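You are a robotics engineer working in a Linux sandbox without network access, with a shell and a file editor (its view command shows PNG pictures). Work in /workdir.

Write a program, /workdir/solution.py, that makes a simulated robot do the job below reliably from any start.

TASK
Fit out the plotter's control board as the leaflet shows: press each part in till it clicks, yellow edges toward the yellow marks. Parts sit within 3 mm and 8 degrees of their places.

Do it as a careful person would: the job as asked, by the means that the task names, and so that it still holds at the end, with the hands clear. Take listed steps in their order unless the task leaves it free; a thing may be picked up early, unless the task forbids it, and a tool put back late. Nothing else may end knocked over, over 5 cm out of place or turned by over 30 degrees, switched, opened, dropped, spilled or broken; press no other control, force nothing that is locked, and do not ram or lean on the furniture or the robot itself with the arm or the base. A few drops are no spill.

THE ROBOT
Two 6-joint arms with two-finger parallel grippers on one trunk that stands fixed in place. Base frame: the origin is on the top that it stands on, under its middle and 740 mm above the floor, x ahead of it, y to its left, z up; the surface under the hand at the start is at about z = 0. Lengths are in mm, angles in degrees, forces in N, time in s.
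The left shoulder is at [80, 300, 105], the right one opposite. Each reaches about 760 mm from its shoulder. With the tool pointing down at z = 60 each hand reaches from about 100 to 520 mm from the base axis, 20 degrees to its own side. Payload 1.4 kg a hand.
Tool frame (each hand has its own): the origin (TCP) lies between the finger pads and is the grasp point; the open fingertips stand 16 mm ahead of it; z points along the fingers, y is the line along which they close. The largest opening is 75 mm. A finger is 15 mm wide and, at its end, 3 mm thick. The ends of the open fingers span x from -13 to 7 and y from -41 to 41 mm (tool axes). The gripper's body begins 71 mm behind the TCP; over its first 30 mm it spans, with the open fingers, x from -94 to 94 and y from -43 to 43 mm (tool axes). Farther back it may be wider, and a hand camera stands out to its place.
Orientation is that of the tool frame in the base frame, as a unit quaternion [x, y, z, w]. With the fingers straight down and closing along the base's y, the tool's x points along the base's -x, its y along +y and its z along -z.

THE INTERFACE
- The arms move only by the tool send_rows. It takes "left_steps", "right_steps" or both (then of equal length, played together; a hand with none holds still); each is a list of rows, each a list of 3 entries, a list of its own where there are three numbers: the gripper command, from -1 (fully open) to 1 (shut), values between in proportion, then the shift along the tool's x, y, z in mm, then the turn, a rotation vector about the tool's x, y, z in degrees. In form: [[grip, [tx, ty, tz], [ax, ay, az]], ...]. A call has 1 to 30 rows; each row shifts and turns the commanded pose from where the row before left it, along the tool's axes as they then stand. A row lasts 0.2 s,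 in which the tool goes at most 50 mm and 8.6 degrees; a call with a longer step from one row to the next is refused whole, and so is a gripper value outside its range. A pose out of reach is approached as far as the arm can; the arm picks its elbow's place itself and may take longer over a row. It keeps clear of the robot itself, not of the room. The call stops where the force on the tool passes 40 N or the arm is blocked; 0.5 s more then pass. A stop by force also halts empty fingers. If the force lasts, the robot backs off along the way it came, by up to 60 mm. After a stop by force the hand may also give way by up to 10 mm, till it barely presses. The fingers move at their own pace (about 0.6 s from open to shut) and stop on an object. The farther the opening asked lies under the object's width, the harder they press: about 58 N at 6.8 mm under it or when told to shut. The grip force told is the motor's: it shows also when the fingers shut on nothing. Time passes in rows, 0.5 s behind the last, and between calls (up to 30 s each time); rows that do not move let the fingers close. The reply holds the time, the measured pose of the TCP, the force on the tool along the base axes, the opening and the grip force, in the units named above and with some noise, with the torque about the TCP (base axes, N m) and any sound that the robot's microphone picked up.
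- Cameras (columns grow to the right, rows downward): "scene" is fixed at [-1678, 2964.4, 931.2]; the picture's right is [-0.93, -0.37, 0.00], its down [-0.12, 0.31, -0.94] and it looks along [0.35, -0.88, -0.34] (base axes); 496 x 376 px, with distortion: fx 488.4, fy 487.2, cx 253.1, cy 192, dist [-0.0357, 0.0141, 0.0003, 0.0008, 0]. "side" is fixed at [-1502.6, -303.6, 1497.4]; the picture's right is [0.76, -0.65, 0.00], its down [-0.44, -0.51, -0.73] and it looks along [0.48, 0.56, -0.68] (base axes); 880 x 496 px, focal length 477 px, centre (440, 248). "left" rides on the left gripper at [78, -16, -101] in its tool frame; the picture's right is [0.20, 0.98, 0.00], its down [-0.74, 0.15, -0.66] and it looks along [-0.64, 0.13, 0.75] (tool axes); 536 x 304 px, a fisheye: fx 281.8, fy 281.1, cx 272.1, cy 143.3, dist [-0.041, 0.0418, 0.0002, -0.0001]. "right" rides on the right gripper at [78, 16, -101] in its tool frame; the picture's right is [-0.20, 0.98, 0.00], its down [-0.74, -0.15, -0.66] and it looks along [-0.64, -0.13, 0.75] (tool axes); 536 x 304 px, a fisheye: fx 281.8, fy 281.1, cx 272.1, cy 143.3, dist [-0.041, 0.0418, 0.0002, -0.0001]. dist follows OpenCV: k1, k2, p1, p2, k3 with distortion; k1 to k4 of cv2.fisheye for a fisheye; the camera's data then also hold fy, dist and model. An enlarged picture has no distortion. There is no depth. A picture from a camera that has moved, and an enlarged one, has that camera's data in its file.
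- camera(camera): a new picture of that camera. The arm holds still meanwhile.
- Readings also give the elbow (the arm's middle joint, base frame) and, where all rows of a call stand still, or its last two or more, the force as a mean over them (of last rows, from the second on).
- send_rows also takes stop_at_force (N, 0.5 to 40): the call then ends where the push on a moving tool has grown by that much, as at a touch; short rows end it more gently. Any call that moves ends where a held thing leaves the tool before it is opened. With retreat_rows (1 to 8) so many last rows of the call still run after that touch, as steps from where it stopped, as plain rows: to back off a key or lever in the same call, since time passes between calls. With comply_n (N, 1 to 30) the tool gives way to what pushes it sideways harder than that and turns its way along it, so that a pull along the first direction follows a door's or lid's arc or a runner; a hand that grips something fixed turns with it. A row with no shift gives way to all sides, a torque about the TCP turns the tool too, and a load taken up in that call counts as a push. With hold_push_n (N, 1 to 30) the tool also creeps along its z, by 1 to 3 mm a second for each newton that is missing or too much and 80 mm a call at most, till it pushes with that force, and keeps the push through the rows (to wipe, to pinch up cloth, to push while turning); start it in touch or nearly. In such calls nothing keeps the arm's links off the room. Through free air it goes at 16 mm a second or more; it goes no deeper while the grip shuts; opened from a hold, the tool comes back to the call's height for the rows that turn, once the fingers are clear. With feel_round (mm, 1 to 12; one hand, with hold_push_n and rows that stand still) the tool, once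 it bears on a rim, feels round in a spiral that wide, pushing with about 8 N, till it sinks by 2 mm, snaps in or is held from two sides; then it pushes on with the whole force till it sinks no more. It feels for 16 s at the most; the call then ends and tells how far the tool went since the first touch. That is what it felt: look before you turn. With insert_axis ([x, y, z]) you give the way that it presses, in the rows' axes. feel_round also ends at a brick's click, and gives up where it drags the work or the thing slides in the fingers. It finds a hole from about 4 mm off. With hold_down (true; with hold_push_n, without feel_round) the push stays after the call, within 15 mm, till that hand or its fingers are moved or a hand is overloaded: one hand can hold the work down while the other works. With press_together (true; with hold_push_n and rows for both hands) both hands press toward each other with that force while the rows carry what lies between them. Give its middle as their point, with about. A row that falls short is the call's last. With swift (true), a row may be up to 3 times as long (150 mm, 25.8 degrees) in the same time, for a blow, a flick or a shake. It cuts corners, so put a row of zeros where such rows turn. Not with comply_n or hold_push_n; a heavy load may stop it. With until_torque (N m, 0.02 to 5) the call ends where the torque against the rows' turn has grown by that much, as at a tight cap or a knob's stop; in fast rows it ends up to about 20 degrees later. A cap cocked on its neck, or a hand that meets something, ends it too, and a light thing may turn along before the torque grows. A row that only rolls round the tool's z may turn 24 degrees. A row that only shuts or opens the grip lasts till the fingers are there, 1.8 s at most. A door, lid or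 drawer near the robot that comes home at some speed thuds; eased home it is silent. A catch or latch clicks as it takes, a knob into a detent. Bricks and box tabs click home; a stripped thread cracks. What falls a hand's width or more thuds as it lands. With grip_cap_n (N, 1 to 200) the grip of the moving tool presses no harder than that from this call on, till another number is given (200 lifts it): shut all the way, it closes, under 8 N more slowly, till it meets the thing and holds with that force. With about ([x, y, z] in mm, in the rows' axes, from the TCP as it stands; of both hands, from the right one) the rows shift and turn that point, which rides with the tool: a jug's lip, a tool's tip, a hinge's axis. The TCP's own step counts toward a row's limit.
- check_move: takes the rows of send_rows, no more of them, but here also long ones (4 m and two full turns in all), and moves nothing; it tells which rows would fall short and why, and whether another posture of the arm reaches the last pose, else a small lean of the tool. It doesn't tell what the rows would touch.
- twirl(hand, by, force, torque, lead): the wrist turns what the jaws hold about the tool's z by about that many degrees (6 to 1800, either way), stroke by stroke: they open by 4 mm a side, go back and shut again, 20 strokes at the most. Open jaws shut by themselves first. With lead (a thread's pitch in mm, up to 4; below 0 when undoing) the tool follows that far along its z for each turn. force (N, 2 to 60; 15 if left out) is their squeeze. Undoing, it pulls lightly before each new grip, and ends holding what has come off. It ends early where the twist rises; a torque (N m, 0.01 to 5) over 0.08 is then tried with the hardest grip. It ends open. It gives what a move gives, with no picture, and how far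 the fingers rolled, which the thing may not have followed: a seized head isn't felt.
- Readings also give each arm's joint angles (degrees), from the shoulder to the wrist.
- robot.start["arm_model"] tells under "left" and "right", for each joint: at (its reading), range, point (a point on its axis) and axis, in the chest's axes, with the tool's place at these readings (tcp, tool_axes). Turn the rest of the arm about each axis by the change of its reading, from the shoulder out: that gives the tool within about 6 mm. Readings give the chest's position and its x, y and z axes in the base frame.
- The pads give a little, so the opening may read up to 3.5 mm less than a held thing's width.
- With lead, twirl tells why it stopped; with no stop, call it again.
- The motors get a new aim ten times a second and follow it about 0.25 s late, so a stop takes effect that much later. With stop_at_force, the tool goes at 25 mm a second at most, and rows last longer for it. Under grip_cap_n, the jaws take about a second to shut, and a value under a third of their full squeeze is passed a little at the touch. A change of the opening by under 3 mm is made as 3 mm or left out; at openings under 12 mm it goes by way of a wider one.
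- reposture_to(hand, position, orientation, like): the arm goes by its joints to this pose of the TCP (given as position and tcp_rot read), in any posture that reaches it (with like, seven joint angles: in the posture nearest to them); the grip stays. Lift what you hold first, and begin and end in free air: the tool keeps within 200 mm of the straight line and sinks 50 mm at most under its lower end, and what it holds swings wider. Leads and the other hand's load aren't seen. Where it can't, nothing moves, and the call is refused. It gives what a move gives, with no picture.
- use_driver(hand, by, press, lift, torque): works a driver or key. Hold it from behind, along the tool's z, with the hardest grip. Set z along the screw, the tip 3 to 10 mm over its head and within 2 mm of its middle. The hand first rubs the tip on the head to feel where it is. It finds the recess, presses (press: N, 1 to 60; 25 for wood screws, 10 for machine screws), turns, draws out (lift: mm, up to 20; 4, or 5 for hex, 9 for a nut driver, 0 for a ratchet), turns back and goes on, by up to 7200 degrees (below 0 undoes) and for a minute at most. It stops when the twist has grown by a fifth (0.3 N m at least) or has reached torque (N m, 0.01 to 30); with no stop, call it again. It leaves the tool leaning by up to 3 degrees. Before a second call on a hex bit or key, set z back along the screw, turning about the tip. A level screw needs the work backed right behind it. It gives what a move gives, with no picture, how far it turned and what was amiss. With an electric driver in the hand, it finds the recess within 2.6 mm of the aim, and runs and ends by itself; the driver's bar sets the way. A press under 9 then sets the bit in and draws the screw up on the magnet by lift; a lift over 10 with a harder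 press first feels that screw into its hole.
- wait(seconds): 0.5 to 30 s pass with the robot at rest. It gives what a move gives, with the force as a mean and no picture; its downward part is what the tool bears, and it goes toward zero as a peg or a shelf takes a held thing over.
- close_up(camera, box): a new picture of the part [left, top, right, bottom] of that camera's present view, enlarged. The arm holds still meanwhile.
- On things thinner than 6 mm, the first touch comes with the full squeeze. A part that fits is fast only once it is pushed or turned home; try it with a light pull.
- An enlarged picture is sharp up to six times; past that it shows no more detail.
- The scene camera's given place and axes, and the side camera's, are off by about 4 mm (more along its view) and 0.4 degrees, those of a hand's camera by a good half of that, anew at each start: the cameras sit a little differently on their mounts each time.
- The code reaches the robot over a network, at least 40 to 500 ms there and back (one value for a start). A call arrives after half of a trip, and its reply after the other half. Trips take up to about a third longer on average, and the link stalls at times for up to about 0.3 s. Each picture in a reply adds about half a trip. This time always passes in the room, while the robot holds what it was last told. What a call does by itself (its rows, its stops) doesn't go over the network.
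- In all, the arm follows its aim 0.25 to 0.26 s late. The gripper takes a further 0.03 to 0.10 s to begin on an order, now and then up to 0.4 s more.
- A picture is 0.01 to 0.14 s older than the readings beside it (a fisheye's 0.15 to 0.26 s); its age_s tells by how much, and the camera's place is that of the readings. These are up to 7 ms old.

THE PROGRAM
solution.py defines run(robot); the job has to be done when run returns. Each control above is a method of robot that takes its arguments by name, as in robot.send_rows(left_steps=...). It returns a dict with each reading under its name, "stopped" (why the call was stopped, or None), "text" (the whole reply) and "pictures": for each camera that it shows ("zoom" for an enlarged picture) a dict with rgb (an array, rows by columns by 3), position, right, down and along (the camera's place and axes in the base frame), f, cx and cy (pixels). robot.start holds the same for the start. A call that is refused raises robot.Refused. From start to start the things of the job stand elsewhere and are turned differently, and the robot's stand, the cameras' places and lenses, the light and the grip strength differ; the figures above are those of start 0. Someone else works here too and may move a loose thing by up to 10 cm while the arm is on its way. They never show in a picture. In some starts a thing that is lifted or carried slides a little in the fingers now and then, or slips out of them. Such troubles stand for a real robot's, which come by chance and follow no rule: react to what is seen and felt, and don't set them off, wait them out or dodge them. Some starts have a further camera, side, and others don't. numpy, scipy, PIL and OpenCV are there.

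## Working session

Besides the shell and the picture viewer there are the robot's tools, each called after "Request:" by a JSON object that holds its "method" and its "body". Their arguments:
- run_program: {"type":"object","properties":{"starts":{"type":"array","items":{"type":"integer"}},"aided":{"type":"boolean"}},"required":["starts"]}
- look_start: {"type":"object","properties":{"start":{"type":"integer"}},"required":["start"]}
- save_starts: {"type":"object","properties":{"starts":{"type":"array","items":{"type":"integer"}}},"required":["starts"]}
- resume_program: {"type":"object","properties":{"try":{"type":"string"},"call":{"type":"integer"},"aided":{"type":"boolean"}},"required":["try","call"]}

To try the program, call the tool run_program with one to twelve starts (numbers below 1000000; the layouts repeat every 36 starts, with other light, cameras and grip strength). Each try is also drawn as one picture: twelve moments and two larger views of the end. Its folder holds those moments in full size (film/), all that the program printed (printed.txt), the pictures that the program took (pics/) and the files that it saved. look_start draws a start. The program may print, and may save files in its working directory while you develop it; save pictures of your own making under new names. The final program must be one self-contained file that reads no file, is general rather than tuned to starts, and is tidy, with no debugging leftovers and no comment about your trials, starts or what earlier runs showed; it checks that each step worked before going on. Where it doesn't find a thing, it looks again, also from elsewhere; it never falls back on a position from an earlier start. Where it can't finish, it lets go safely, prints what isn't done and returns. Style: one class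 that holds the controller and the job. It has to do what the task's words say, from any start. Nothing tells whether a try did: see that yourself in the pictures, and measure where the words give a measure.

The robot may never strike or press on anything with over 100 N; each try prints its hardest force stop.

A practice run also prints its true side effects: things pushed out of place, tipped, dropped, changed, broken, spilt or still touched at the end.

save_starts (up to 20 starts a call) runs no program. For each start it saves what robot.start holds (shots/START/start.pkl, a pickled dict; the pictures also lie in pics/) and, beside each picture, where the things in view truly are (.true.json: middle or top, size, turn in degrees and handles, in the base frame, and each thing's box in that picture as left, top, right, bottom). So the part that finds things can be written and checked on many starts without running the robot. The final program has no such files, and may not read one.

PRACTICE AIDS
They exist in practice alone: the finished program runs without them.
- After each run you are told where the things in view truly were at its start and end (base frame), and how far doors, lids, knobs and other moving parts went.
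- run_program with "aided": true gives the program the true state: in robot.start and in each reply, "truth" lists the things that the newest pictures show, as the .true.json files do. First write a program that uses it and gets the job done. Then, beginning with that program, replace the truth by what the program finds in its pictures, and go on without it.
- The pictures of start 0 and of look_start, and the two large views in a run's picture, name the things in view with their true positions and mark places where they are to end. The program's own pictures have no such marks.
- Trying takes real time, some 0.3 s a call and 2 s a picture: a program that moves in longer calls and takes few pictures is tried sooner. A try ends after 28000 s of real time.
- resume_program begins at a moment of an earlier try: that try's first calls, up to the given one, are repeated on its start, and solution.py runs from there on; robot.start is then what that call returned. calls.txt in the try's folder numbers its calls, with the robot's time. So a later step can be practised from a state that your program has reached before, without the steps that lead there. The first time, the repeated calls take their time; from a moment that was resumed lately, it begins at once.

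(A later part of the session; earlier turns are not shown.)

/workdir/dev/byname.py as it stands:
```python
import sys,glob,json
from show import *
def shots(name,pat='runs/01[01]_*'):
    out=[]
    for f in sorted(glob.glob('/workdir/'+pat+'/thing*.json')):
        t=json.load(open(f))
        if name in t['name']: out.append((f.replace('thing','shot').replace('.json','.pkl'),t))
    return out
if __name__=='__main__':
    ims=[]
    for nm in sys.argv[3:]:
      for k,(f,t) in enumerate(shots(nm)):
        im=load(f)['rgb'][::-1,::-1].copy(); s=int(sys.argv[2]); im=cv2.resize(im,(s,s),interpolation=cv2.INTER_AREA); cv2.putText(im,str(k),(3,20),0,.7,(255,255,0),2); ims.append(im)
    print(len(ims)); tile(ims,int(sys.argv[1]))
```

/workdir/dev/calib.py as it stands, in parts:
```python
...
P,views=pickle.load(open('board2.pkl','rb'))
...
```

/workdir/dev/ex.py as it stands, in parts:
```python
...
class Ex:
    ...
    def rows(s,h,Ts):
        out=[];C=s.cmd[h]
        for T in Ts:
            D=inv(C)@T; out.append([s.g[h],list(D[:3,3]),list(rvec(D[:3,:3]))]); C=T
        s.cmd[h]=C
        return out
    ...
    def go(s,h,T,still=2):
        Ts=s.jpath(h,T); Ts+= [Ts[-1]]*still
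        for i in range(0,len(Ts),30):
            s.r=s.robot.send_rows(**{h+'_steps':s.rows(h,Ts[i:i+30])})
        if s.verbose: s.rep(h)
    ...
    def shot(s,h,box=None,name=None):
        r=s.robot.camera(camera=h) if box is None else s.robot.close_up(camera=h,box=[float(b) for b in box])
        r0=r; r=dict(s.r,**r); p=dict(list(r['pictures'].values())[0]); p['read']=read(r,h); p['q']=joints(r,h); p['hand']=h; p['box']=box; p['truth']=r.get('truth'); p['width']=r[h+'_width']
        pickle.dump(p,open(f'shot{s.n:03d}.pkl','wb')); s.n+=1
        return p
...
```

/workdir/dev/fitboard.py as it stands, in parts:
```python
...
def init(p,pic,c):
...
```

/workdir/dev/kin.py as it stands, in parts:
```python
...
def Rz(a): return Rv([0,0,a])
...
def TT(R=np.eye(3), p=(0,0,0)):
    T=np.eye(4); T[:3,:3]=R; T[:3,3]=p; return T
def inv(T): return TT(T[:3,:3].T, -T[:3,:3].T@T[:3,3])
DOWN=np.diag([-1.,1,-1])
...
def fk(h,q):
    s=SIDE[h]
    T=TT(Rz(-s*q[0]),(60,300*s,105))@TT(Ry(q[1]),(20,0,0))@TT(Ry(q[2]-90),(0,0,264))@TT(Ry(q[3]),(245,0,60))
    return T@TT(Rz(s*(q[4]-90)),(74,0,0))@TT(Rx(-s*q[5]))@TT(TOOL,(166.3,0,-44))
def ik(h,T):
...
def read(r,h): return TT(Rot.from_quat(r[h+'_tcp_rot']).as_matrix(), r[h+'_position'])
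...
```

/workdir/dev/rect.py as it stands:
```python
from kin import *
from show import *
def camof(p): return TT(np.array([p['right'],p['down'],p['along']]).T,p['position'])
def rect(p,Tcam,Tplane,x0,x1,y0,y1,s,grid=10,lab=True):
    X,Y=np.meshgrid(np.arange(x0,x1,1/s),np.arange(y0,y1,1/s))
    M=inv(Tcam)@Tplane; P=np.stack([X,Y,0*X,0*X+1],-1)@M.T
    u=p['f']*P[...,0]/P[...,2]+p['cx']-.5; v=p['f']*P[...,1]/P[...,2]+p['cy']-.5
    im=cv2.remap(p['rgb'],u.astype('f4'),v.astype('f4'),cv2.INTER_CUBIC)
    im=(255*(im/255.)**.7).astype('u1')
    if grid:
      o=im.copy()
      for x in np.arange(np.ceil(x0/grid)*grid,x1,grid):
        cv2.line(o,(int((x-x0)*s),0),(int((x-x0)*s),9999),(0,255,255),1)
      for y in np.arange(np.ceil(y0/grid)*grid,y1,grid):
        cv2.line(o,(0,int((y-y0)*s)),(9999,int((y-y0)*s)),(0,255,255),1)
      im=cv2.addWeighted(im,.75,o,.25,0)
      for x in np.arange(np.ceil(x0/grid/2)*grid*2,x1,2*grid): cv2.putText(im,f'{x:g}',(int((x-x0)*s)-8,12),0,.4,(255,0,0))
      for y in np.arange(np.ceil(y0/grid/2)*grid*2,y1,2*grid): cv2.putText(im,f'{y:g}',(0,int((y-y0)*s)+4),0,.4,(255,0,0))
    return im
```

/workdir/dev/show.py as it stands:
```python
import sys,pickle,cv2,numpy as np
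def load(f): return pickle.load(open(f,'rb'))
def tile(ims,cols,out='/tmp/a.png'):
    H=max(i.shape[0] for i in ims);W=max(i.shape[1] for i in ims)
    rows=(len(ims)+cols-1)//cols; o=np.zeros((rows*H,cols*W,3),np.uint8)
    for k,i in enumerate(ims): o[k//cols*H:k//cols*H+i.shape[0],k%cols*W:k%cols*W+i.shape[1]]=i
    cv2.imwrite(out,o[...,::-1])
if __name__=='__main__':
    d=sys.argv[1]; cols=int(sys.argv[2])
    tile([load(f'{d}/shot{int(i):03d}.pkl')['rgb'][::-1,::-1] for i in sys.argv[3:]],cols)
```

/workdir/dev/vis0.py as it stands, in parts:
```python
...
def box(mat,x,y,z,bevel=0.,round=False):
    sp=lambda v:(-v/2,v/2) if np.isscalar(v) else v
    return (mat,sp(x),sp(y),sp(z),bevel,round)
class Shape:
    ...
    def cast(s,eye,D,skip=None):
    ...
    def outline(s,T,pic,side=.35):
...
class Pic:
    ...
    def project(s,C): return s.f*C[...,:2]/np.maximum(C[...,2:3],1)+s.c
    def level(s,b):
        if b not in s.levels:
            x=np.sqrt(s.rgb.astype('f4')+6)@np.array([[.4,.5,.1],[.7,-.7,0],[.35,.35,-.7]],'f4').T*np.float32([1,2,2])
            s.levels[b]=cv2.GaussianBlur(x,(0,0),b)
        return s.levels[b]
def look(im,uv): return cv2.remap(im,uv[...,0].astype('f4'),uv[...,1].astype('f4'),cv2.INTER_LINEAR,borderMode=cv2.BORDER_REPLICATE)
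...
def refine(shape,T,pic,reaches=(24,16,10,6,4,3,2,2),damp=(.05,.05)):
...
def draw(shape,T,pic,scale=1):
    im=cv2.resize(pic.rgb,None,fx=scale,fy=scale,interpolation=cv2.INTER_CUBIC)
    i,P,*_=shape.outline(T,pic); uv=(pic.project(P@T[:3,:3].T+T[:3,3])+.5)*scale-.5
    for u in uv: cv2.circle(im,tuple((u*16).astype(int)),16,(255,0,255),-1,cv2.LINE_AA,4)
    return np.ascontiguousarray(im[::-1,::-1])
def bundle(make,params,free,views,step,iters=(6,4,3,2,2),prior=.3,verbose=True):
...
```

```bash
cd /workdir/dev
cat > search0.py <<'EOF'
from vis0 import *
def facing(d,up=(0,1,0)):
    z=np.array(d,float); z/=np.linalg.norm(z); x=np.cross(up,z)
    if np.linalg.norm(x)<1e-3: x=np.cross((1,0,0),z)
    x/=np.linalg.norm(x); return np.array([x,np.cross(z,x),z]).T
def crude(rgb):
    hsv=cv2.cvtColor(rgb.astype('f4')/255,cv2.COLOR_RGB2HSV); h,s,v=hsv[...,0],hsv[...,1],hsv[...,2]
    bg=np.median(np.r_[rgb[:20].reshape(-1,3),rgb[-20:].reshape(-1,3),rgb[:,:20].reshape(-1,3),rgb[:,-20:].reshape(-1,3)],0)
    L=np.log((rgb+5.)/(bg+5)); br=L[...,2]-L[...,0]; l=L.mean(2)
    H=lambda a,b:((h-a)%360<(b-a)%360)
    return dict(yellow=H(38,62)&(s>.45),red=H(345,16)&(s>.3),orange=H(12,36)&(s>.6),green=H(95,140)&(s>.4),purple=H(265,310)&(s>.3),
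      blue=(L[...,2]-L[...,1]>.13)&H(205,240),white=(l>.25)&(br<-.25)&(s<.35),black=(l<-.45)&(s<.6)&(br<-.1),grey=(br<-.25)&(s<.45)&(l<.25))
N=26
class Finder:
    def __init__(s,shape,views=220):
        s.shape=shape; s.cell=shape.radius/11.5; s.mats=[m for m in dict.fromkeys(shape.mat) if m not in ('metal','pins','hole')]
        k=np.arange(views)+.5; z=1-2*k/views; a=k*2.399963
        s.R=np.array([facing(d).T for d in np.c_[np.sqrt(1-z*z)*np.cos(a),np.sqrt(1-z*z)*np.sin(a),z]])
        g=(np.arange(2*N)-N+.5)*s.cell/2; D=np.stack([*np.meshgrid(g,g),np.full((2*N,2*N),170.)],-1).reshape(-1,3)
        cam=type('C',(),dict(project=staticmethod(lambda C:170/s.cell*C[...,:2]/C[...,2:]+100)))
        names=np.append(shape.mat,'none'); out=[]
        for R in s.R:
            T=TT(R,(0,0,170)-R@shape.centre); lab=names[shape.cast(inv(T)[:3,3],D@R)[1]].reshape(N,2,N,2)
            ch=[(lab==m).mean((1,3))*(3 if m=='yellow' else 1)/250 for m in s.mats]
            i,P,m,m1,m2=shape.outline(T,cam); uv=np.clip(np.round(cam.project(P@R.T+T[:3,3])-100+N/2-.5).astype(int),0,N-1)
            n=m@R.T; th=2*np.arctan2(n[:,1],n[:,0]); w=np.where(m1==m2,.4,1); w/=w.sum()
            for f in (np.cos,np.sin):
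                e=np.zeros((N,N)); np.add.at(e,(uv[:,1],uv[:,0]),w*f(th)); ch.append(e*2.5)
            out.append(np.array(ch,'f4').ravel())
        s.W=np.array(out)
    def search(s,pic,C,maps,span=4,keep=10):
        F=facing(C); dist=np.linalg.norm(C); n=int((N/2+span)*1.45)+1; K=4
        g=(np.arange(2*n*K)-n*K+.5)*s.cell/K
        uv=pic.project(np.stack([*np.meshgrid(g,g),np.full((len(g),)*2,dist)],-1)@F.T)
        im=look(pic.level(1.),uv); gx,gy=cv2.Sobel(im,-1,1,0)/8,cv2.Sobel(im,-1,0,1)/8
        a,b,e=(gx*gx-gy*gy).sum(2),2*(gx*gy).sum(2),(gx*gx+gy*gy).sum(2)+.2**2
        sm=lambda x,b:cv2.resize(cv2.GaussianBlur(x,(0,0),b),(2*n,2*n),interpolation=cv2.INTER_AREA)
        ch=np.stack([sm(2*look(maps[m].astype('f4'),uv)-1,1) for m in s.mats]+[sm(a/e,2),sm(b/e,2)],-1)
        g=np.arange(N+2*span)-N/2-span+.5; G=np.stack(np.meshgrid(g,g),-1); found=[]
        for ang in range(0,360,10):
            R=Rz(ang); x=look(ch,G@R[:2,:2].T+n-.5); x[...,-2:]=x[...,-2:]@Rz(2*ang)[:2,:2]
            X=np.lib.stride_tricks.sliding_window_view(x,(N,N),(0,1)).reshape((2*span+1)**2,-1)
            S=X@s.W.T; j=S.argmax(0); best=S.max(0)
            for v in np.argsort(-best)[:12]:
                d=R@np.r_[(np.array(divmod(j[v],2*span+1))[::-1]-span)*s.cell,dist]; Q=F@R@s.R[v]
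                found.append((best[v],TT(Q,F@d-Q@s.shape.centre)))
        found.sort(key=lambda f:-f[0]); out=[]
        for sc,T in found:
            if all(np.trace(T[:3,:3].T@U[:3,:3])<2.8 for _,U in out): out.append((sc,T))
            if len(out)==keep: break
        return out
def colour_score(shape,T,pic,maps,n=56):
    c=(T@np.r_[shape.centre,1])[:3]; F=facing(c); g=np.linspace(-1,1,n)*shape.radius
    D=np.stack([*np.meshgrid(g,g),np.full((n,n),np.linalg.norm(c))],-1)@F.T; uv=pic.project(D)
    lab=np.append(shape.mat,'none')[shape.cast(inv(T)[:3,3],D.reshape(-1,3)@T[:3,:3])[1]].reshape(n,n)
    return sum(((lab==m)*(2*look(maps[m].astype('f4'),uv)-1)).sum()*(3 if m=='yellow' else 1) for m in set(shape.mat) if m in maps)/(n*n*.4)
EOF
cat > parts0.py <<'EOF'
from vis0 import *
def sp(c,w): return (c-w/2,c+w/2)
def O(p): return type('P',(),p)
def controller(p):
    p=O(p); return [box('blue',p.W,p.D,(p.z1,p.z2),.15),box('blue',(p.cx0,p.cx1),p.cd,(p.z2,p.cz),.2),box('metal',(p.cx0+p.ci,p.cx1-p.ci),p.cd-2*p.ci,(p.cz,p.H),.3),
      box('metal',(p.ux0,p.ux1),p.ud,(p.z2,p.uz),.6),box('yellow',p.yw,(p.y0,p.y1),(p.yz0,p.yz1),.3)]+[b for s in (1,-1) for b in (box('black',p.hl,sp(s*7.62,p.hw),(p.z0,p.z1),.2),box('pins',36.3,sp(s*7.62,.7),(0,p.z0)))]
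def display(p):
    p=O(p); return [box('white',p.W,p.D,(p.z1,p.z2),.15),box('white',p.bw,p.bd,(p.z2,p.H),.4),box('black',p.sw,p.sd,(p.H,p.H+.02)),
      box('yellow',p.yw,(p.y0,p.y1),(p.yz0,p.yz1),.3)]+[b for s in (1,-1) for b in (box('black',20.3,sp(s*12.5,2.5),(p.z0,p.z1),.2),box('pins',18.5,sp(s*12.5,.7),(0,p.z0)))]
def stepper(p):
    p=O(p); return [box('red',p.W,p.D,(p.z1,p.z2),.15),box('metal',p.kw,(p.k0,p.k1),(p.z2,p.H)),
      box('yellow',p.yw,(p.y0,p.y1),(p.yz0,p.yz1),.3)]+[b for s in (1,-1) for b in (box('black',sp(s*6.35,p.hw),p.hl,(p.z0,p.z1),.2),box('pins',sp(s*6.35,.7),18.5,(0,p.z0)))]
def fuse(p):
    p=O(p); return [box('purple',p.W,p.D,(p.z0,p.z1),p.r),box('purple',p.cw,p.cd,(p.z1,p.H),.3)]+[box('metal',sp(s*p.s,p.bw),p.bt,(0,p.z0)) for s in (1,-1)]
def relay(p):
    p=O(p); return [box('grey',p.W,p.D,(p.z0,p.H),p.r),box('yellow',p.yw,(p.y0,p.y1),(p.yz0,p.yz1),.2)]+[box('metal',p.bw,sp(s*p.s,p.bt),(0,p.z0)) for s in (1,-1)]
def motor(p):
    p=O(p); return [box('green',p.W,p.D,(p.z0,p.H),p.r),box('green',p.nw,p.nd,(0,p.z0+1),p.nr),box('yellow',p.yw,(p.y0,p.y1),(p.yz0,p.yz1),.2)]+[box('black',sp(s*p.hs,p.hw),sp(p.hy,p.hd),(p.H+.1,p.H+.12)) for s in (-1.5,-.5,.5,1.5)]+[box('metal',sp(s*p.hs,p.sr),(-p.D/2-.3,-p.D/2),sp(p.sz,p.sr),0,2) for s in (-1.5,-.5,.5,1.5)]
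def power(p):
    p=O(p); return [box('orange',p.W,p.D,(p.z0,p.H),p.r),box('orange',p.nw,p.nd,(0,p.z0+1),p.nr),box('yellow',p.yw,(p.y0,p.y1),(p.yz0,p.yz1),.2)]+[box('black',sp(s*p.hs,p.hw),sp(p.hy,p.hd),(p.H+.1,p.H+.12)) for s in (-.5,.5)]+[box('metal',sp(s*p.hs,p.sr),(-p.D/2-.3,-p.D/2),sp(p.sz,p.sr),0,2) for s in (-.5,.5)]
def knob(p):
    p=O(p); return [box('black',p.W,p.W,(0,p.z0),.2,3),box('black',p.W2,p.W2,(p.z0,p.H),.5,3)]
PARTS=dict(
 controller=(controller,dict(W=44,D=18,z0=6,z1=8.5,z2=10.1,cx0=-16,cx1=4,cd=12,cz=16,ci=.05,H=18,ux0=14.5,ux1=22,ud=7.5,uz=13.2,yw=26,y0=-9.3,y1=-6.5,yz0=9.5,yz1=12.5,hl=38.1,hw=2.5),'W z1 ci'),
 display=(display,dict(W=38,D=29,z0=6,z1=8.5,z2=10.1,bw=36,bd=20,H=16.4,sw=30,sd=16,yw=23,y0=-14.8,y1=-10.5,yz0=9.5,yz1=12.5),'W z1 z0'),
 stepper=(stepper,dict(W=15.2,D=20.3,z0=6,z1=8.5,z2=10.1,kw=12,k0=-7,k1=7,H=25,yw=9,y0=-10.5,y1=-7.5,yz0=10,yz1=15,hl=20.3,hw=2.5),'z1'),
 fuse=(fuse,dict(W=18.5,D=4.5,z0=7.5,z1=18,r=.5,cw=19.1,cd=5.2,H=19.7,s=4.6,bw=5.2,bt=.7),'s'),
 relay=(relay,dict(W=15.5,D=22,z0=8,H=32,r=.8,yw=14,y0=-11.2,y1=-6,yz0=27,yz1=32.2,bw=5.5,s=6.5,bt=.8),'s'),
 motor=(motor,dict(W=22,D=12.5,z0=8,H=24,r=.8,nw=20,nd=6.8,nr=.5,yw=20.5,y0=-6.5,y1=-2.5,yz0=20,yz1=24.2,hs=5,hw=3.4,hd=3.4,hy=1.5,sr=3.6,sz=14),'W'),
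 power=(power,dict(W=12.5,D=12.5,z0=8,H=24,r=.8,nw=10.2,nd=6.8,nr=.5,yw=11,y0=-6.5,y1=-2.5,yz0=20,yz1=24.2,hs=5,hw=3.4,hd=3.4,hy=1.5,sr=3.6,sz=14),'H'),
 knob=(knob,dict(W=19,W2=18,z0=13.5,H=18),'W'))
EOF
cat > fitparts.py <<'EOF'
import sys,time,pickle
from search0 import *
from parts0 import *
from byname import shots,load,tile
ims=[]
for name in sys.argv[1:]:
    make,P,fixed=PARTS[name]; sh=Shape(make(P),.7); t0=time.time(); F=Finder(sh); views=[]; t1=time.time()
    for f,t in shots(name):
        pic=Pic(load(f)); maps=crude(pic.rgb); d=np.linalg.norm(pic.T[:3,3]-t['centre'])
        C=np.r_[(268-pic.c)/pic.f,1]; C*=d/np.linalg.norm(C); best=None
        for sc,T in F.search(pic,C,maps):
            T,q,_=refine(sh,T,pic); c=colour_score(sh,T,pic,maps)
            if best is None or q+c*.5>best[0]: best=(q+c*.5,q,c,T)
        views.append(dict(pic=pic,T=best[3],q=best[1],c=best[2],f=f,t=t,d=d))
    print(name,'time',t1-t0,(time.time()-t1)/len(views),np.array([v['c'] for v in views]))
    good=[v for v in views if v['c']>.15]
    P=bundle(make,P,[k for k in P if k not in fixed.split()],good,.7,(16,12,8,8,6,4,3,3,2,2),1)
    sh=Shape(make(P),.7)
    print('dist ratio',np.array([np.linalg.norm((v['T']@np.r_[sh.centre,1])[:3])/v['d'] for v in good]))
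    sel=sorted(good,key=lambda v:v['q']); sel=[sel[i] for i in np.linspace(0,len(sel)-1,4).round().astype(int)]
    ims+=[cv2.resize(draw(sh,v['T'],v['pic']),(420,420),interpolation=cv2.INTER_AREA) for v in sel]
    for v in good: v.pop('pic')
    pickle.dump((P,good),open(f'fit_{name}.pkl','wb'))
tile(ims,4)
EOF
export OMP_NUM_THREADS=1; time python3 fitparts.py controller display stepper fuse
```

```text
controller time 0.39955592155456543 0.31164554754892987 [0.16 0.25 0.18 0.49 0.12 0.41]
D=19.27 z0=6.17 z2=9.73 cx0=-16.70 cx1=5.58 cd=12.48 cz=16.56 H=16.63 ux0=14.77? ux1=21.95 ud=10.89 uz=13.44 yw=26.00 y0=-10.11 y1=-6.64 yz0=7.96 yz1=11.76 hl=38.30 hw=2.96
q [0.42 0.55 0.52 0.7  0.85]
dist ratio [1.13 1.03 1.03 1.07 1.01]
display time 0.3093276023864746 0.33028464317321776 [-0.03  0.58  0.98  0.97  0.88]
D=28.95 z2=8.22? bw=35.30 bd=19.70 H=15.43? sw=30.68 sd=14.83 yw=23.66 y0=-14.67 y1=-10.33 yz0=7.52? yz1=10.97?
q [0.74 0.77 0.74 0.69]
dist ratio [0.99 1.01 1.   1.01]
stepper time 0.25919055938720703 0.2310795916451348 [0.38 0.32 0.49 0.43 0.43 0.41 0.41 0.46 0.34 0.36 0.34 0.38 0.37 0.37 0.33 0.42 0.4  0.42]
W=15.26 D=20.31 z0=6.20 z2=10.32 kw=10.43 k0=-5.92 k1=6.99 H=26.60 yw=9.01 y0=-10.13 y1=-6.64? yz0=10.26 yz1=15.10 hl=20.27 hw=2.68
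q [0.84 0.65 0.66 0.75 0.63 0.7  0.76 0.8  0.72 0.83 0.68 0.6  0.8  0.78 0.69 0.71 0.59 0.71]
dist ratio [0.99 0.98 1.   1.   0.96 1.02 0.97 0.99 0.98 1.01 1.02 1.03 1.04 1.02 1.03 1.03 1.02 1.04]
fuse time 0.19567370414733887 0.2046818256378174 [0.68 0.67 0.53 0.56 0.64]
W=18.02 D=3.85 z0=6.82 z1=17.49 r=-0.38 cw=18.91 cd=5.25 H=19.67 bw=5.33 bt=-0.85
q [0.91 0.81 0.83 0.79 0.83]
dist ratio [1.04 1.03 1.02 1.06 0.99]
real	0m18.001s
user	0m17.757s
sys	0m0.165s
```

View /tmp/a.png

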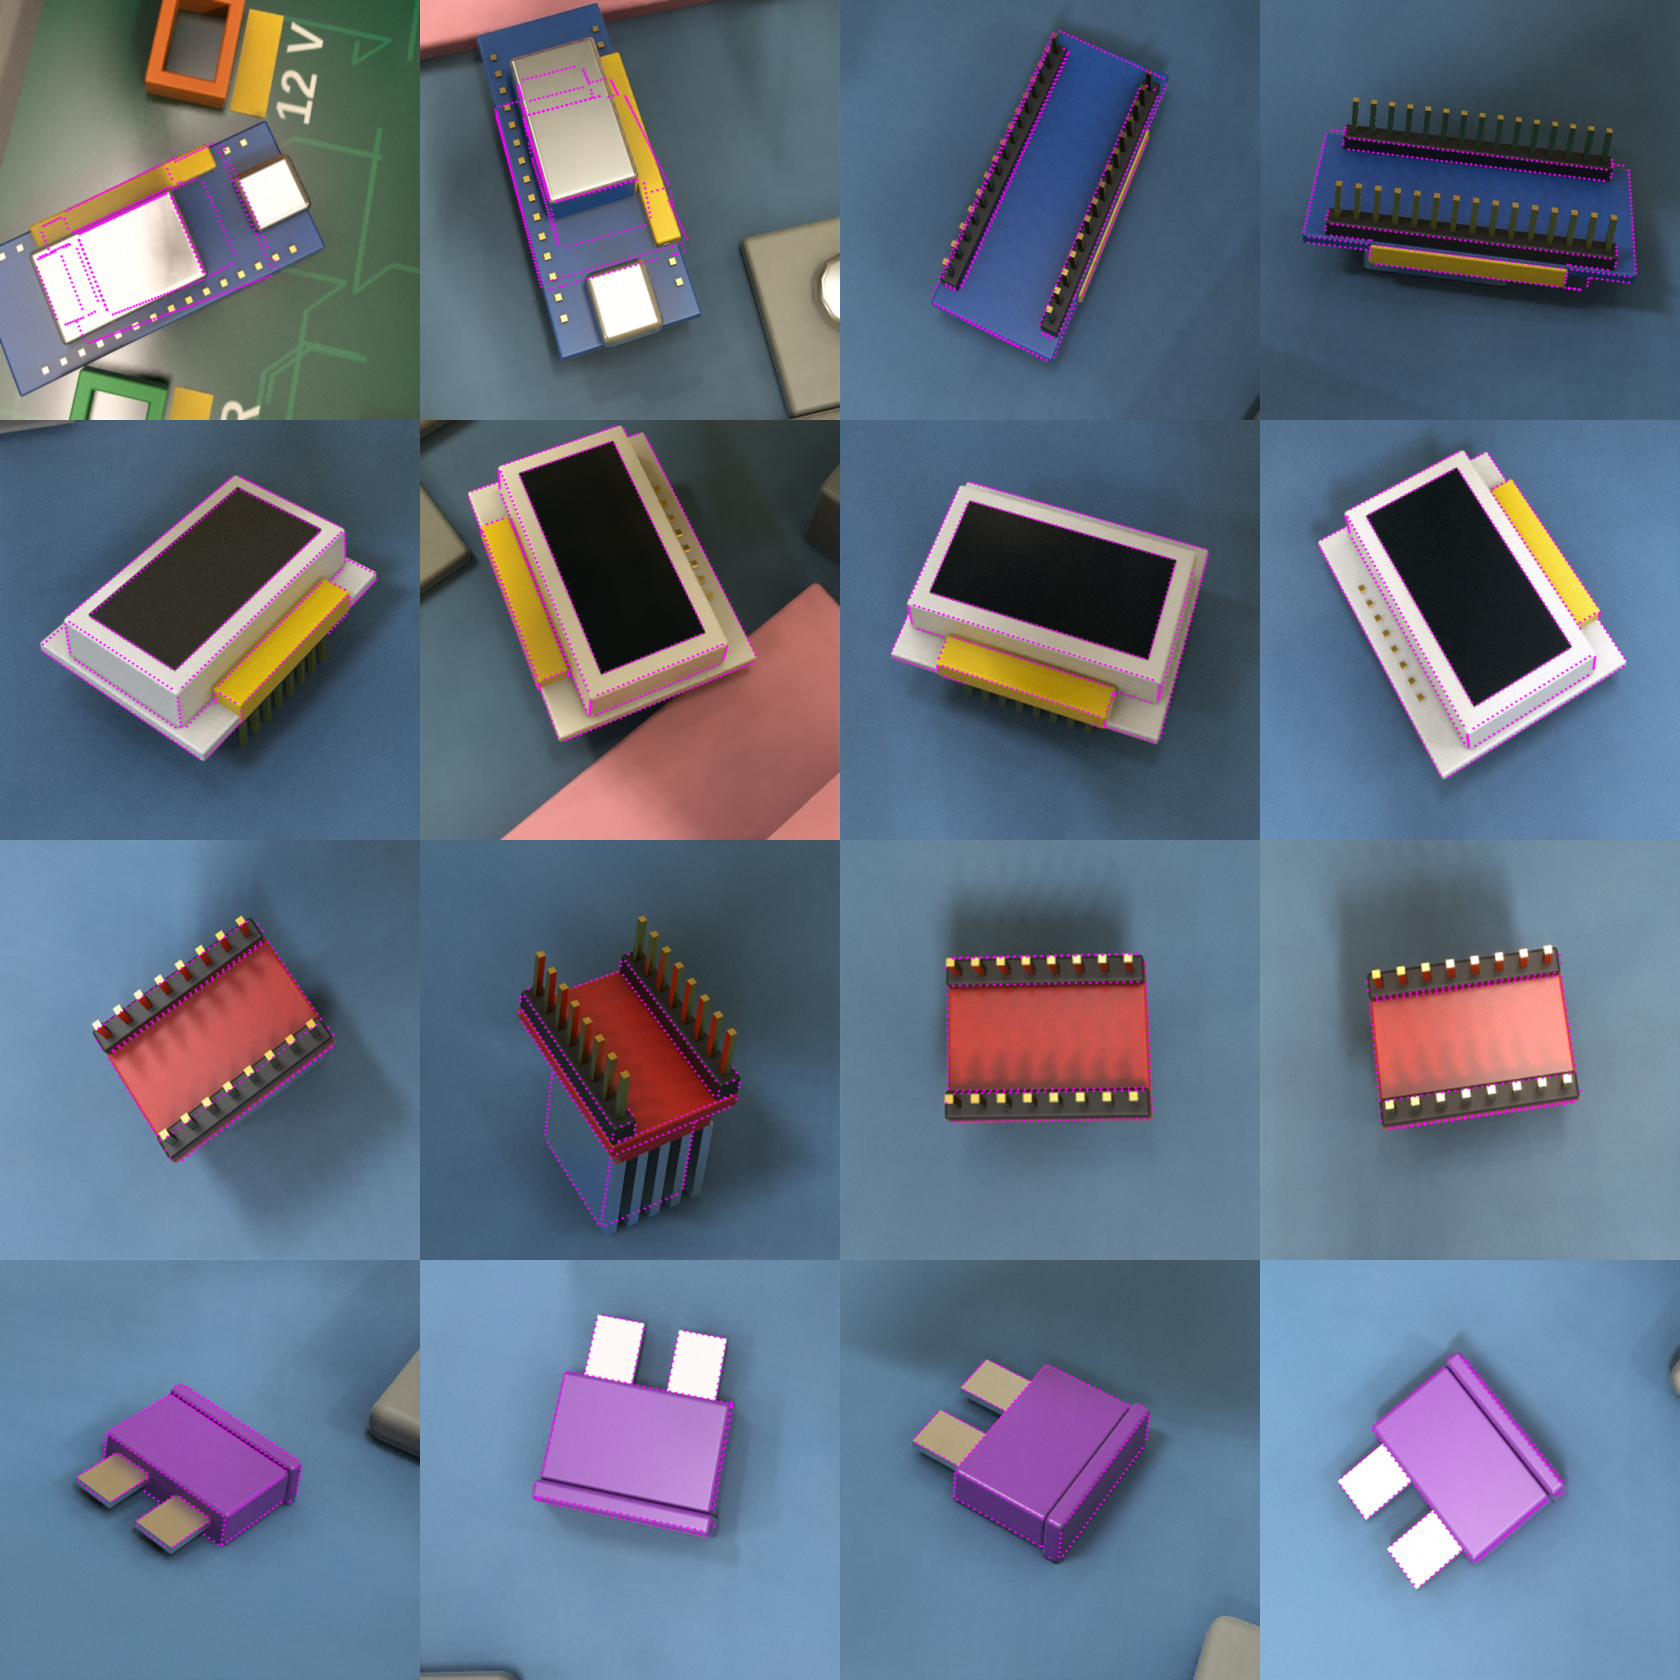

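```bash
cd /workdir/dev; export OMP_NUM_THREADS=1; python3 fitparts.py relay motor power knob | grep -v '^ '; cd ..; cat > solution.py <<'EOF'
import sys, os, time, json, cv2
sys.path.insert(0,'/workdir/dev')
from ex import *
def run(robot):
    e=Ex(robot); h='left'; rng=np.random.default_rng(0)
    T=TT(DOWN,(310,90,65)); e.go(h,TT(DOWN,(310,90,100))); e.go(h,T); q0=ik(h,T); log=[]
    def cmd(qs):
        e.r=robot.send_rows(left_steps=e.rows(h,[fk(h,q) for q in qs]))
        return ik(h,read(e.r,h))
    sg=np.array([1,1,1,-1,1,1])
    for i,a in enumerate(np.r_[np.arange(0,1.6,.15),np.arange(1.5,-1.6,-.15),np.arange(-1.5,.8,.15)]):
        q=cmd([q0+a*sg]); log.append(('ramp',a*sg,q-q0,e.r['left_force'],e.n if i%2==0 else None))
        if i%2==0: e.shot(h,(162,0,382,220))
    for k in range(8):
        d=rng.uniform(-2,2,6); cmd([q0+d]); a=(1.6,1.)[k%2]; n=(12,8)[k%2]
        seq=[q0+sg*a*(1-i/n)*(-1)**i for i in range(n) for _ in range(2)]+[q0,q0]
        q=cmd(seq); log.append(('dither',d,q-q0,e.r['left_force'],e.n)); e.shot(h,(162,0,382,220))
    for n in (1,2,4):
        for s in (1,-1):
            q=cmd([q0+s*2*sg]*n); e.r=robot.wait(seconds=1.); log.append(('step',s*2*sg,q-q0,ik(h,read(e.r,h))-q0,None))
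    pickle.dump((q0,log),open('log.pkl','wb'))
EOF
```

```text
relay time 0.2072429656982422 0.2195039855109321 [0.69 0.83 0.76 0.79 0.82 0.9  0.69 0.83 0.99]
W=14.39 D=22.14 z0=7.12 H=32.07 r=-0.30 yw=13.95 y0=-11.51 y1=-6.32 yz0=26.03 yz1=32.15 bw=6.11 bt=0.91
q [0.44 0.29 0.62 0.53 0.53 0.64 0.4  0.53 0.62]
dist ratio [1.02 0.99 1.01 1.02 1.01 1.03 1.   1.02 1.03]
motor time 0.33305978775024414 0.23974116643269858 [ 1.08  1.14  1.05  1.09  0.96  1.17  0.92  1.06  1.07  1.06  1.14  1.07  0.94  1.05  0.97  0.23  0.51  0.34  0.75  0.95  0.8  -0.03  0.46  0.41]
D=12.71 z0=7.92 H=23.65 r=0.42 nw=19.66 nd=6.61 nr=0.21 yw=20.23 y0=-6.68 y1=-2.75? yz0=19.55 yz1=23.66 hs=4.99 hw=3.23 hd=4.03 hy=2.09 sr=3.28 sz=14.59
q [0.61 0.66 0.81 0.88 0.53 0.63 0.48 0.74 0.73 0.83 0.62 0.63 0.75 0.67 0.73 0.53 0.59 0.21 0.88 0.62 0.34 0.8  0.56]
dist ratio [1.   0.97 0.99 1.   0.97 0.99 1.   0.98 1.   1.01 1.01 1.01 1.01 1.01 1.02 0.98 0.98 1.   1.02 1.02 1.05 0.99 1.09]
power time 0.25968337059020996 0.21017702420552573 [0.68 0.7  0.98]
W=12.23 D=13.06 z0=8.06 r=0.32 nw=9.90 nd=6.78 nr=0.03 yw=10.99 y0=-6.82 y1=-2.79 yz0=19.71 yz1=24.38 hs=5.48 hw=3.41 hd=4.05 hy=2.07 sr=3.54 sz=14.57
q [0.85 0.63 0.72]
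dist ratio [0.97 0.96 0.95]
knob time 0.21041393280029297 0.18762564659118652 [0.68 0.9  0.92 0.76 0.79 0.9  0.52 0.8  0.93]
W2=19.02 z0=17.35 H=17.58
q [0.65 0.64 0.64 0.66 0.61 0.66 0.65 0.59 0.68]
dist ratio [1.01 0.97 1.   0.97 0.96 0.96 1.02 1.01 1.02]
```

Request:
{"method": "run_program", "body": {"starts": [3], "aided": true}}

```text
start 3: the program ran to its end; ended at 116 s after 110 calls; force stops 0; side effects: none; picture: runs/012_start3/film.png
truly, at the start (base frame, mm): controller module middle [293.0, 189.0, 9.0], turned 95.0 degrees; display module middle [349.0, -134.0, 8.0], turned -106.0 degrees; stepper driver module middle [344.0, 160.0, 11.0], turned 89.0 degrees; stepper driver module middle [437.0, 378.0, 13.0], turned 147.0 degrees; relay middle [398.0, -153.0, 8.0], turned 11.0 degrees; motor plug middle [413.0, -331.0, 7.0], turned 6.0 degrees; motor plug middle [307.0, -62.0, 21.0], turned 27.0 degrees; motor plug middle [462.0, -158.0, 7.0], turned 176.0 degrees; power plug middle [445.0, 37.0, 6.0], turned -70.0 degrees; menu knob middle [462.0, 129.0, 9.0], turned 111.0 degrees; parts holder middle [315.0, 300.0, 8.0], turned -90.0 degrees; parts holder middle [315.0, -240.0, 8.0], turned -90.0 degrees; leaflet middle [638.0, 63.0, 133.0], turned -95.0 degrees
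truly, at the end (base frame, mm): controller module middle [293.0, 189.0, 9.0], turned 95.0 degrees; display module middle [349.0, -134.0, 8.0], turned -106.0 degrees; stepper driver module middle [344.0, 160.0, 11.0], turned 89.0 degrees; stepper driver module middle [437.0, 378.0, 13.0], turned 147.0 degrees; relay middle [398.0, -153.0, 8.0], turned 11.0 degrees; motor plug middle [413.0, -331.0, 7.0], turned 6.0 degrees; motor plug middle [307.0, -62.0, 21.0], turned 27.0 degrees; motor plug middle [462.0, -158.0, 7.0], turned 176.0 degrees; power plug middle [445.0, 37.0, 6.0], turned -70.0 degrees; menu knob middle [462.0, 129.0, 9.0], turned 111.0 degrees; parts holder middle [315.0, -240.0, 8.0], turned -90.0 degrees; parts holder middle [315.0, 300.0, 8.0], turned -90.0 degrees; leaflet middle [638.0, 63.0, 133.0], turned -95.0 degrees
```

```bash
cd /workdir/dev; export OMP_NUM_THREADS=1; cat > an1.py <<'EOF'
from fitboard import *
P,_=pickle.load(open('board2.pkl','rb')); P.update(dy=-42,ds=12.5,dd=30.3); sh=Shape(make(P),1.5)
d='../runs/012_start3/'; q0,log=load(d+'log.pkl'); T=None; ref=None
for kind,a,q,F,n in log:
    s=''
    if n is not None:
        p=load(d+f'shot{n:03d}.pkl'); pic=Pic(p)
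        if T is None: T=refine(sh,init(p,pic,(315,30)),pic,(10,10,8,6,6,4,3))[0]; Wb=pic.T@T; M=inv(p['read'])@pic.T
        T,qq,_=refine(sh,inv(pic.T)@Wb,pic,(8,6,4,3,2,2))
        s=ik('left',Wb@inv(T)@inv(M))-ik('left',pic.T@inv(M))
    if kind!='ramp' or n is not None: print(kind,round(a[0],2),q,s if kind!='step' else F)
EOF
python3 an1.py
```

```text
ramp 0.0 [-0.21 -0.04 -0.66  0.41 -0.21 -0.43] [-0.01 -0.02  0.03 -0.07 -0.07 -0.42]
ramp 0.3 [ 0.03  0.17 -0.16  0.03  0.25 -0.32] [-0.18 -0.08  0.21 -0.26 -0.01 -0.53]
ramp 0.6 [ 0.25  0.17  0.35 -0.48  0.25 -0.09] [-0.07 -0.66  0.9  -0.77  0.02 -0.61]
ramp 0.9 [ 0.7   0.37  0.69 -0.59  0.65  0.59] [-0.16 -0.47  0.65 -0.57 -0.14 -0.68]
ramp 1.2 [ 0.98  0.85  0.83 -0.9   0.86  0.64] [ 0.01 -0.7   0.95 -0.9   0.12 -0.76]
ramp 1.5 [ 1.41  0.95  1.31 -1.41  1.51  0.96] [-0.08 -0.55  0.81 -0.8   0.01 -0.81]
ramp 1.35 [ 1.32  1.11  1.31 -1.39  1.38  1.1 ] [-0.08 -1.12  2.09 -2.39  0.47 -0.42]
ramp 1.05 [ 1.17  1.08  1.27 -1.32  1.38  1.07] [-0.54  0.43 -0.26 -0.   -0.85 -0.34]
ramp 0.75 [ 1.06  0.99  1.31 -1.09  1.24  1.07] [ 0.06  0.97 -0.92  0.84  0.39  0.96]
ramp 0.45 [ 0.58  1.02  0.86 -0.67  0.68  0.71] [ 0.03  0.88 -0.82  0.67  0.39  0.99]
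ramp 0.15 [ 0.51  0.63  0.63 -0.38  0.63  0.75] [-0.24  0.3  -0.09 -0.04 -0.46 -0.16]
ramp -0.15 [ 0.24  0.59  0.36 -0.02  0.32  0.12] [ 0.01  0.34 -0.18 -0.02 -0.01  0.04]
ramp -0.45 [-0.28  0.09 -0.24  0.41 -0.04 -0.05] [ 0.02  0.19 -0.17  0.08 -0.13 -0.41]
ramp -0.75 [-0.61 -0.07 -0.4   0.71 -0.45 -0.61] [ 0.23  0.22 -0.12  0.02  0.24  0.12]
ramp -1.05 [-0.82 -0.18 -0.89  1.09 -0.57 -0.71] [ 0.05 -0.14  0.37 -0.53  0.12  0.28]
ramp -1.35 [-1.16 -0.76 -1.37  1.38 -0.88 -0.92] [ 0.19 -0.47  0.65 -0.59  0.33  0.26]
ramp -1.5 [-1.16 -0.93 -1.36  1.42 -1.07 -1.38] [ 0.13 -0.61  0.81 -0.71  0.13  0.11]
ramp -1.2 [-1.09 -0.97 -1.08  1.08 -1.01 -1.31] [-0.49 -0.45  0.58 -0.38 -0.74 -0.37]
ramp -0.9 [-0.97 -0.99 -0.88  0.91 -1.01 -1.3 ] [-0.05 -0.55  0.72 -0.53  0.1   0.04]
ramp -0.6 [-0.8  -0.92 -0.89  0.81 -0.84 -1.26] [-0.05 -0.55  0.84 -0.91  0.32 -0.4 ]
ramp -0.3 [-0.53 -0.82 -0.38  0.33 -0.65 -0.76] [-0.1  -0.35  0.53 -0.58  0.23 -0.43]
ramp -0.0 [-0.18 -0.4  -0.32  0.2  -0.34 -0.52] [ 0.04 -1.25  1.62 -1.45  0.23 -0.56]
ramp 0.3 [ 0.18 -0.32  0.   -0.03  0.11 -0.17] [-0.05 -0.92  1.19 -1.03  0.13 -0.6 ]
ramp 0.6 [ 0.48  0.2   0.58 -0.35  0.4   0.48] [-0.16 -0.51  0.7  -0.57 -0.1  -0.65]
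dither 0.55 [-0.03 -0.12  0.41  0.03  0.05  0.09] [-0.21  0.24 -0.2   0.13 -0.33 -0.5 ]
dither 0.43 [ 0.06  0.02 -0.03  0.24  0.12  0.06] [ 0.05 -0.78  1.1  -1.02  0.19 -0.57]
dither 1.43 [0.15 0.01 0.24 0.07 0.05 0.04] [-0.25  0.25 -0.27  0.19 -0.26 -0.49]
dither -0.8 [ 0.01  0.06 -0.12 -0.06  0.23  0.01] [ 0.06 -0.86  1.17 -1.08  0.16 -0.58]
dither 0.46 [-0.    0.02 -0.05  0.19  0.03 -0.12] [-0.08  0.18 -0.19  0.07 -0.17 -0.47]
dither 0.75 [-0.05  0.14  0.17 -0.09  0.12  0.06] [-0.2   0.22 -0.2   0.16 -0.22 -0.49]
dither -0.06 [0.12 0.14 0.01 0.14 0.21 0.01] [-0.24  0.26 -0.25  0.13 -0.24 -0.5 ]
dither 0.38 [-0.06  0.23  0.01 -0.01  0.12  0.05] [-0.02  0.29 -0.3   0.2  -0.2  -0.38]
step 2 [ 1.58  1.58  1.66 -1.84  1.67  1.49] [ 1.61  1.7   1.55 -1.68  1.69  1.4 ]
step -2 [-1.74 -1.14 -1.64  1.8  -1.68 -1.96] [-1.78 -1.13 -1.66  1.8  -1.68 -1.88]
step 2 [ 1.95  1.17  2.1  -2.06  1.96  1.51] [ 1.94  1.14  2.16 -2.09  1.96  1.51]
step -2 [-1.47 -1.34 -1.49  1.61 -1.39 -1.68] [-1.48 -1.32 -1.53  1.64 -1.39 -1.69]
step 2 [ 1.72  1.41  2.08 -2.33  1.71  1.62] [ 1.74  1.4   2.1  -2.35  1.71  1.53]
step -2 [-1.58 -1.35 -1.33  1.33 -1.58 -1.67] [-1.59 -1.33 -1.37  1.36 -1.58 -1.68]
```

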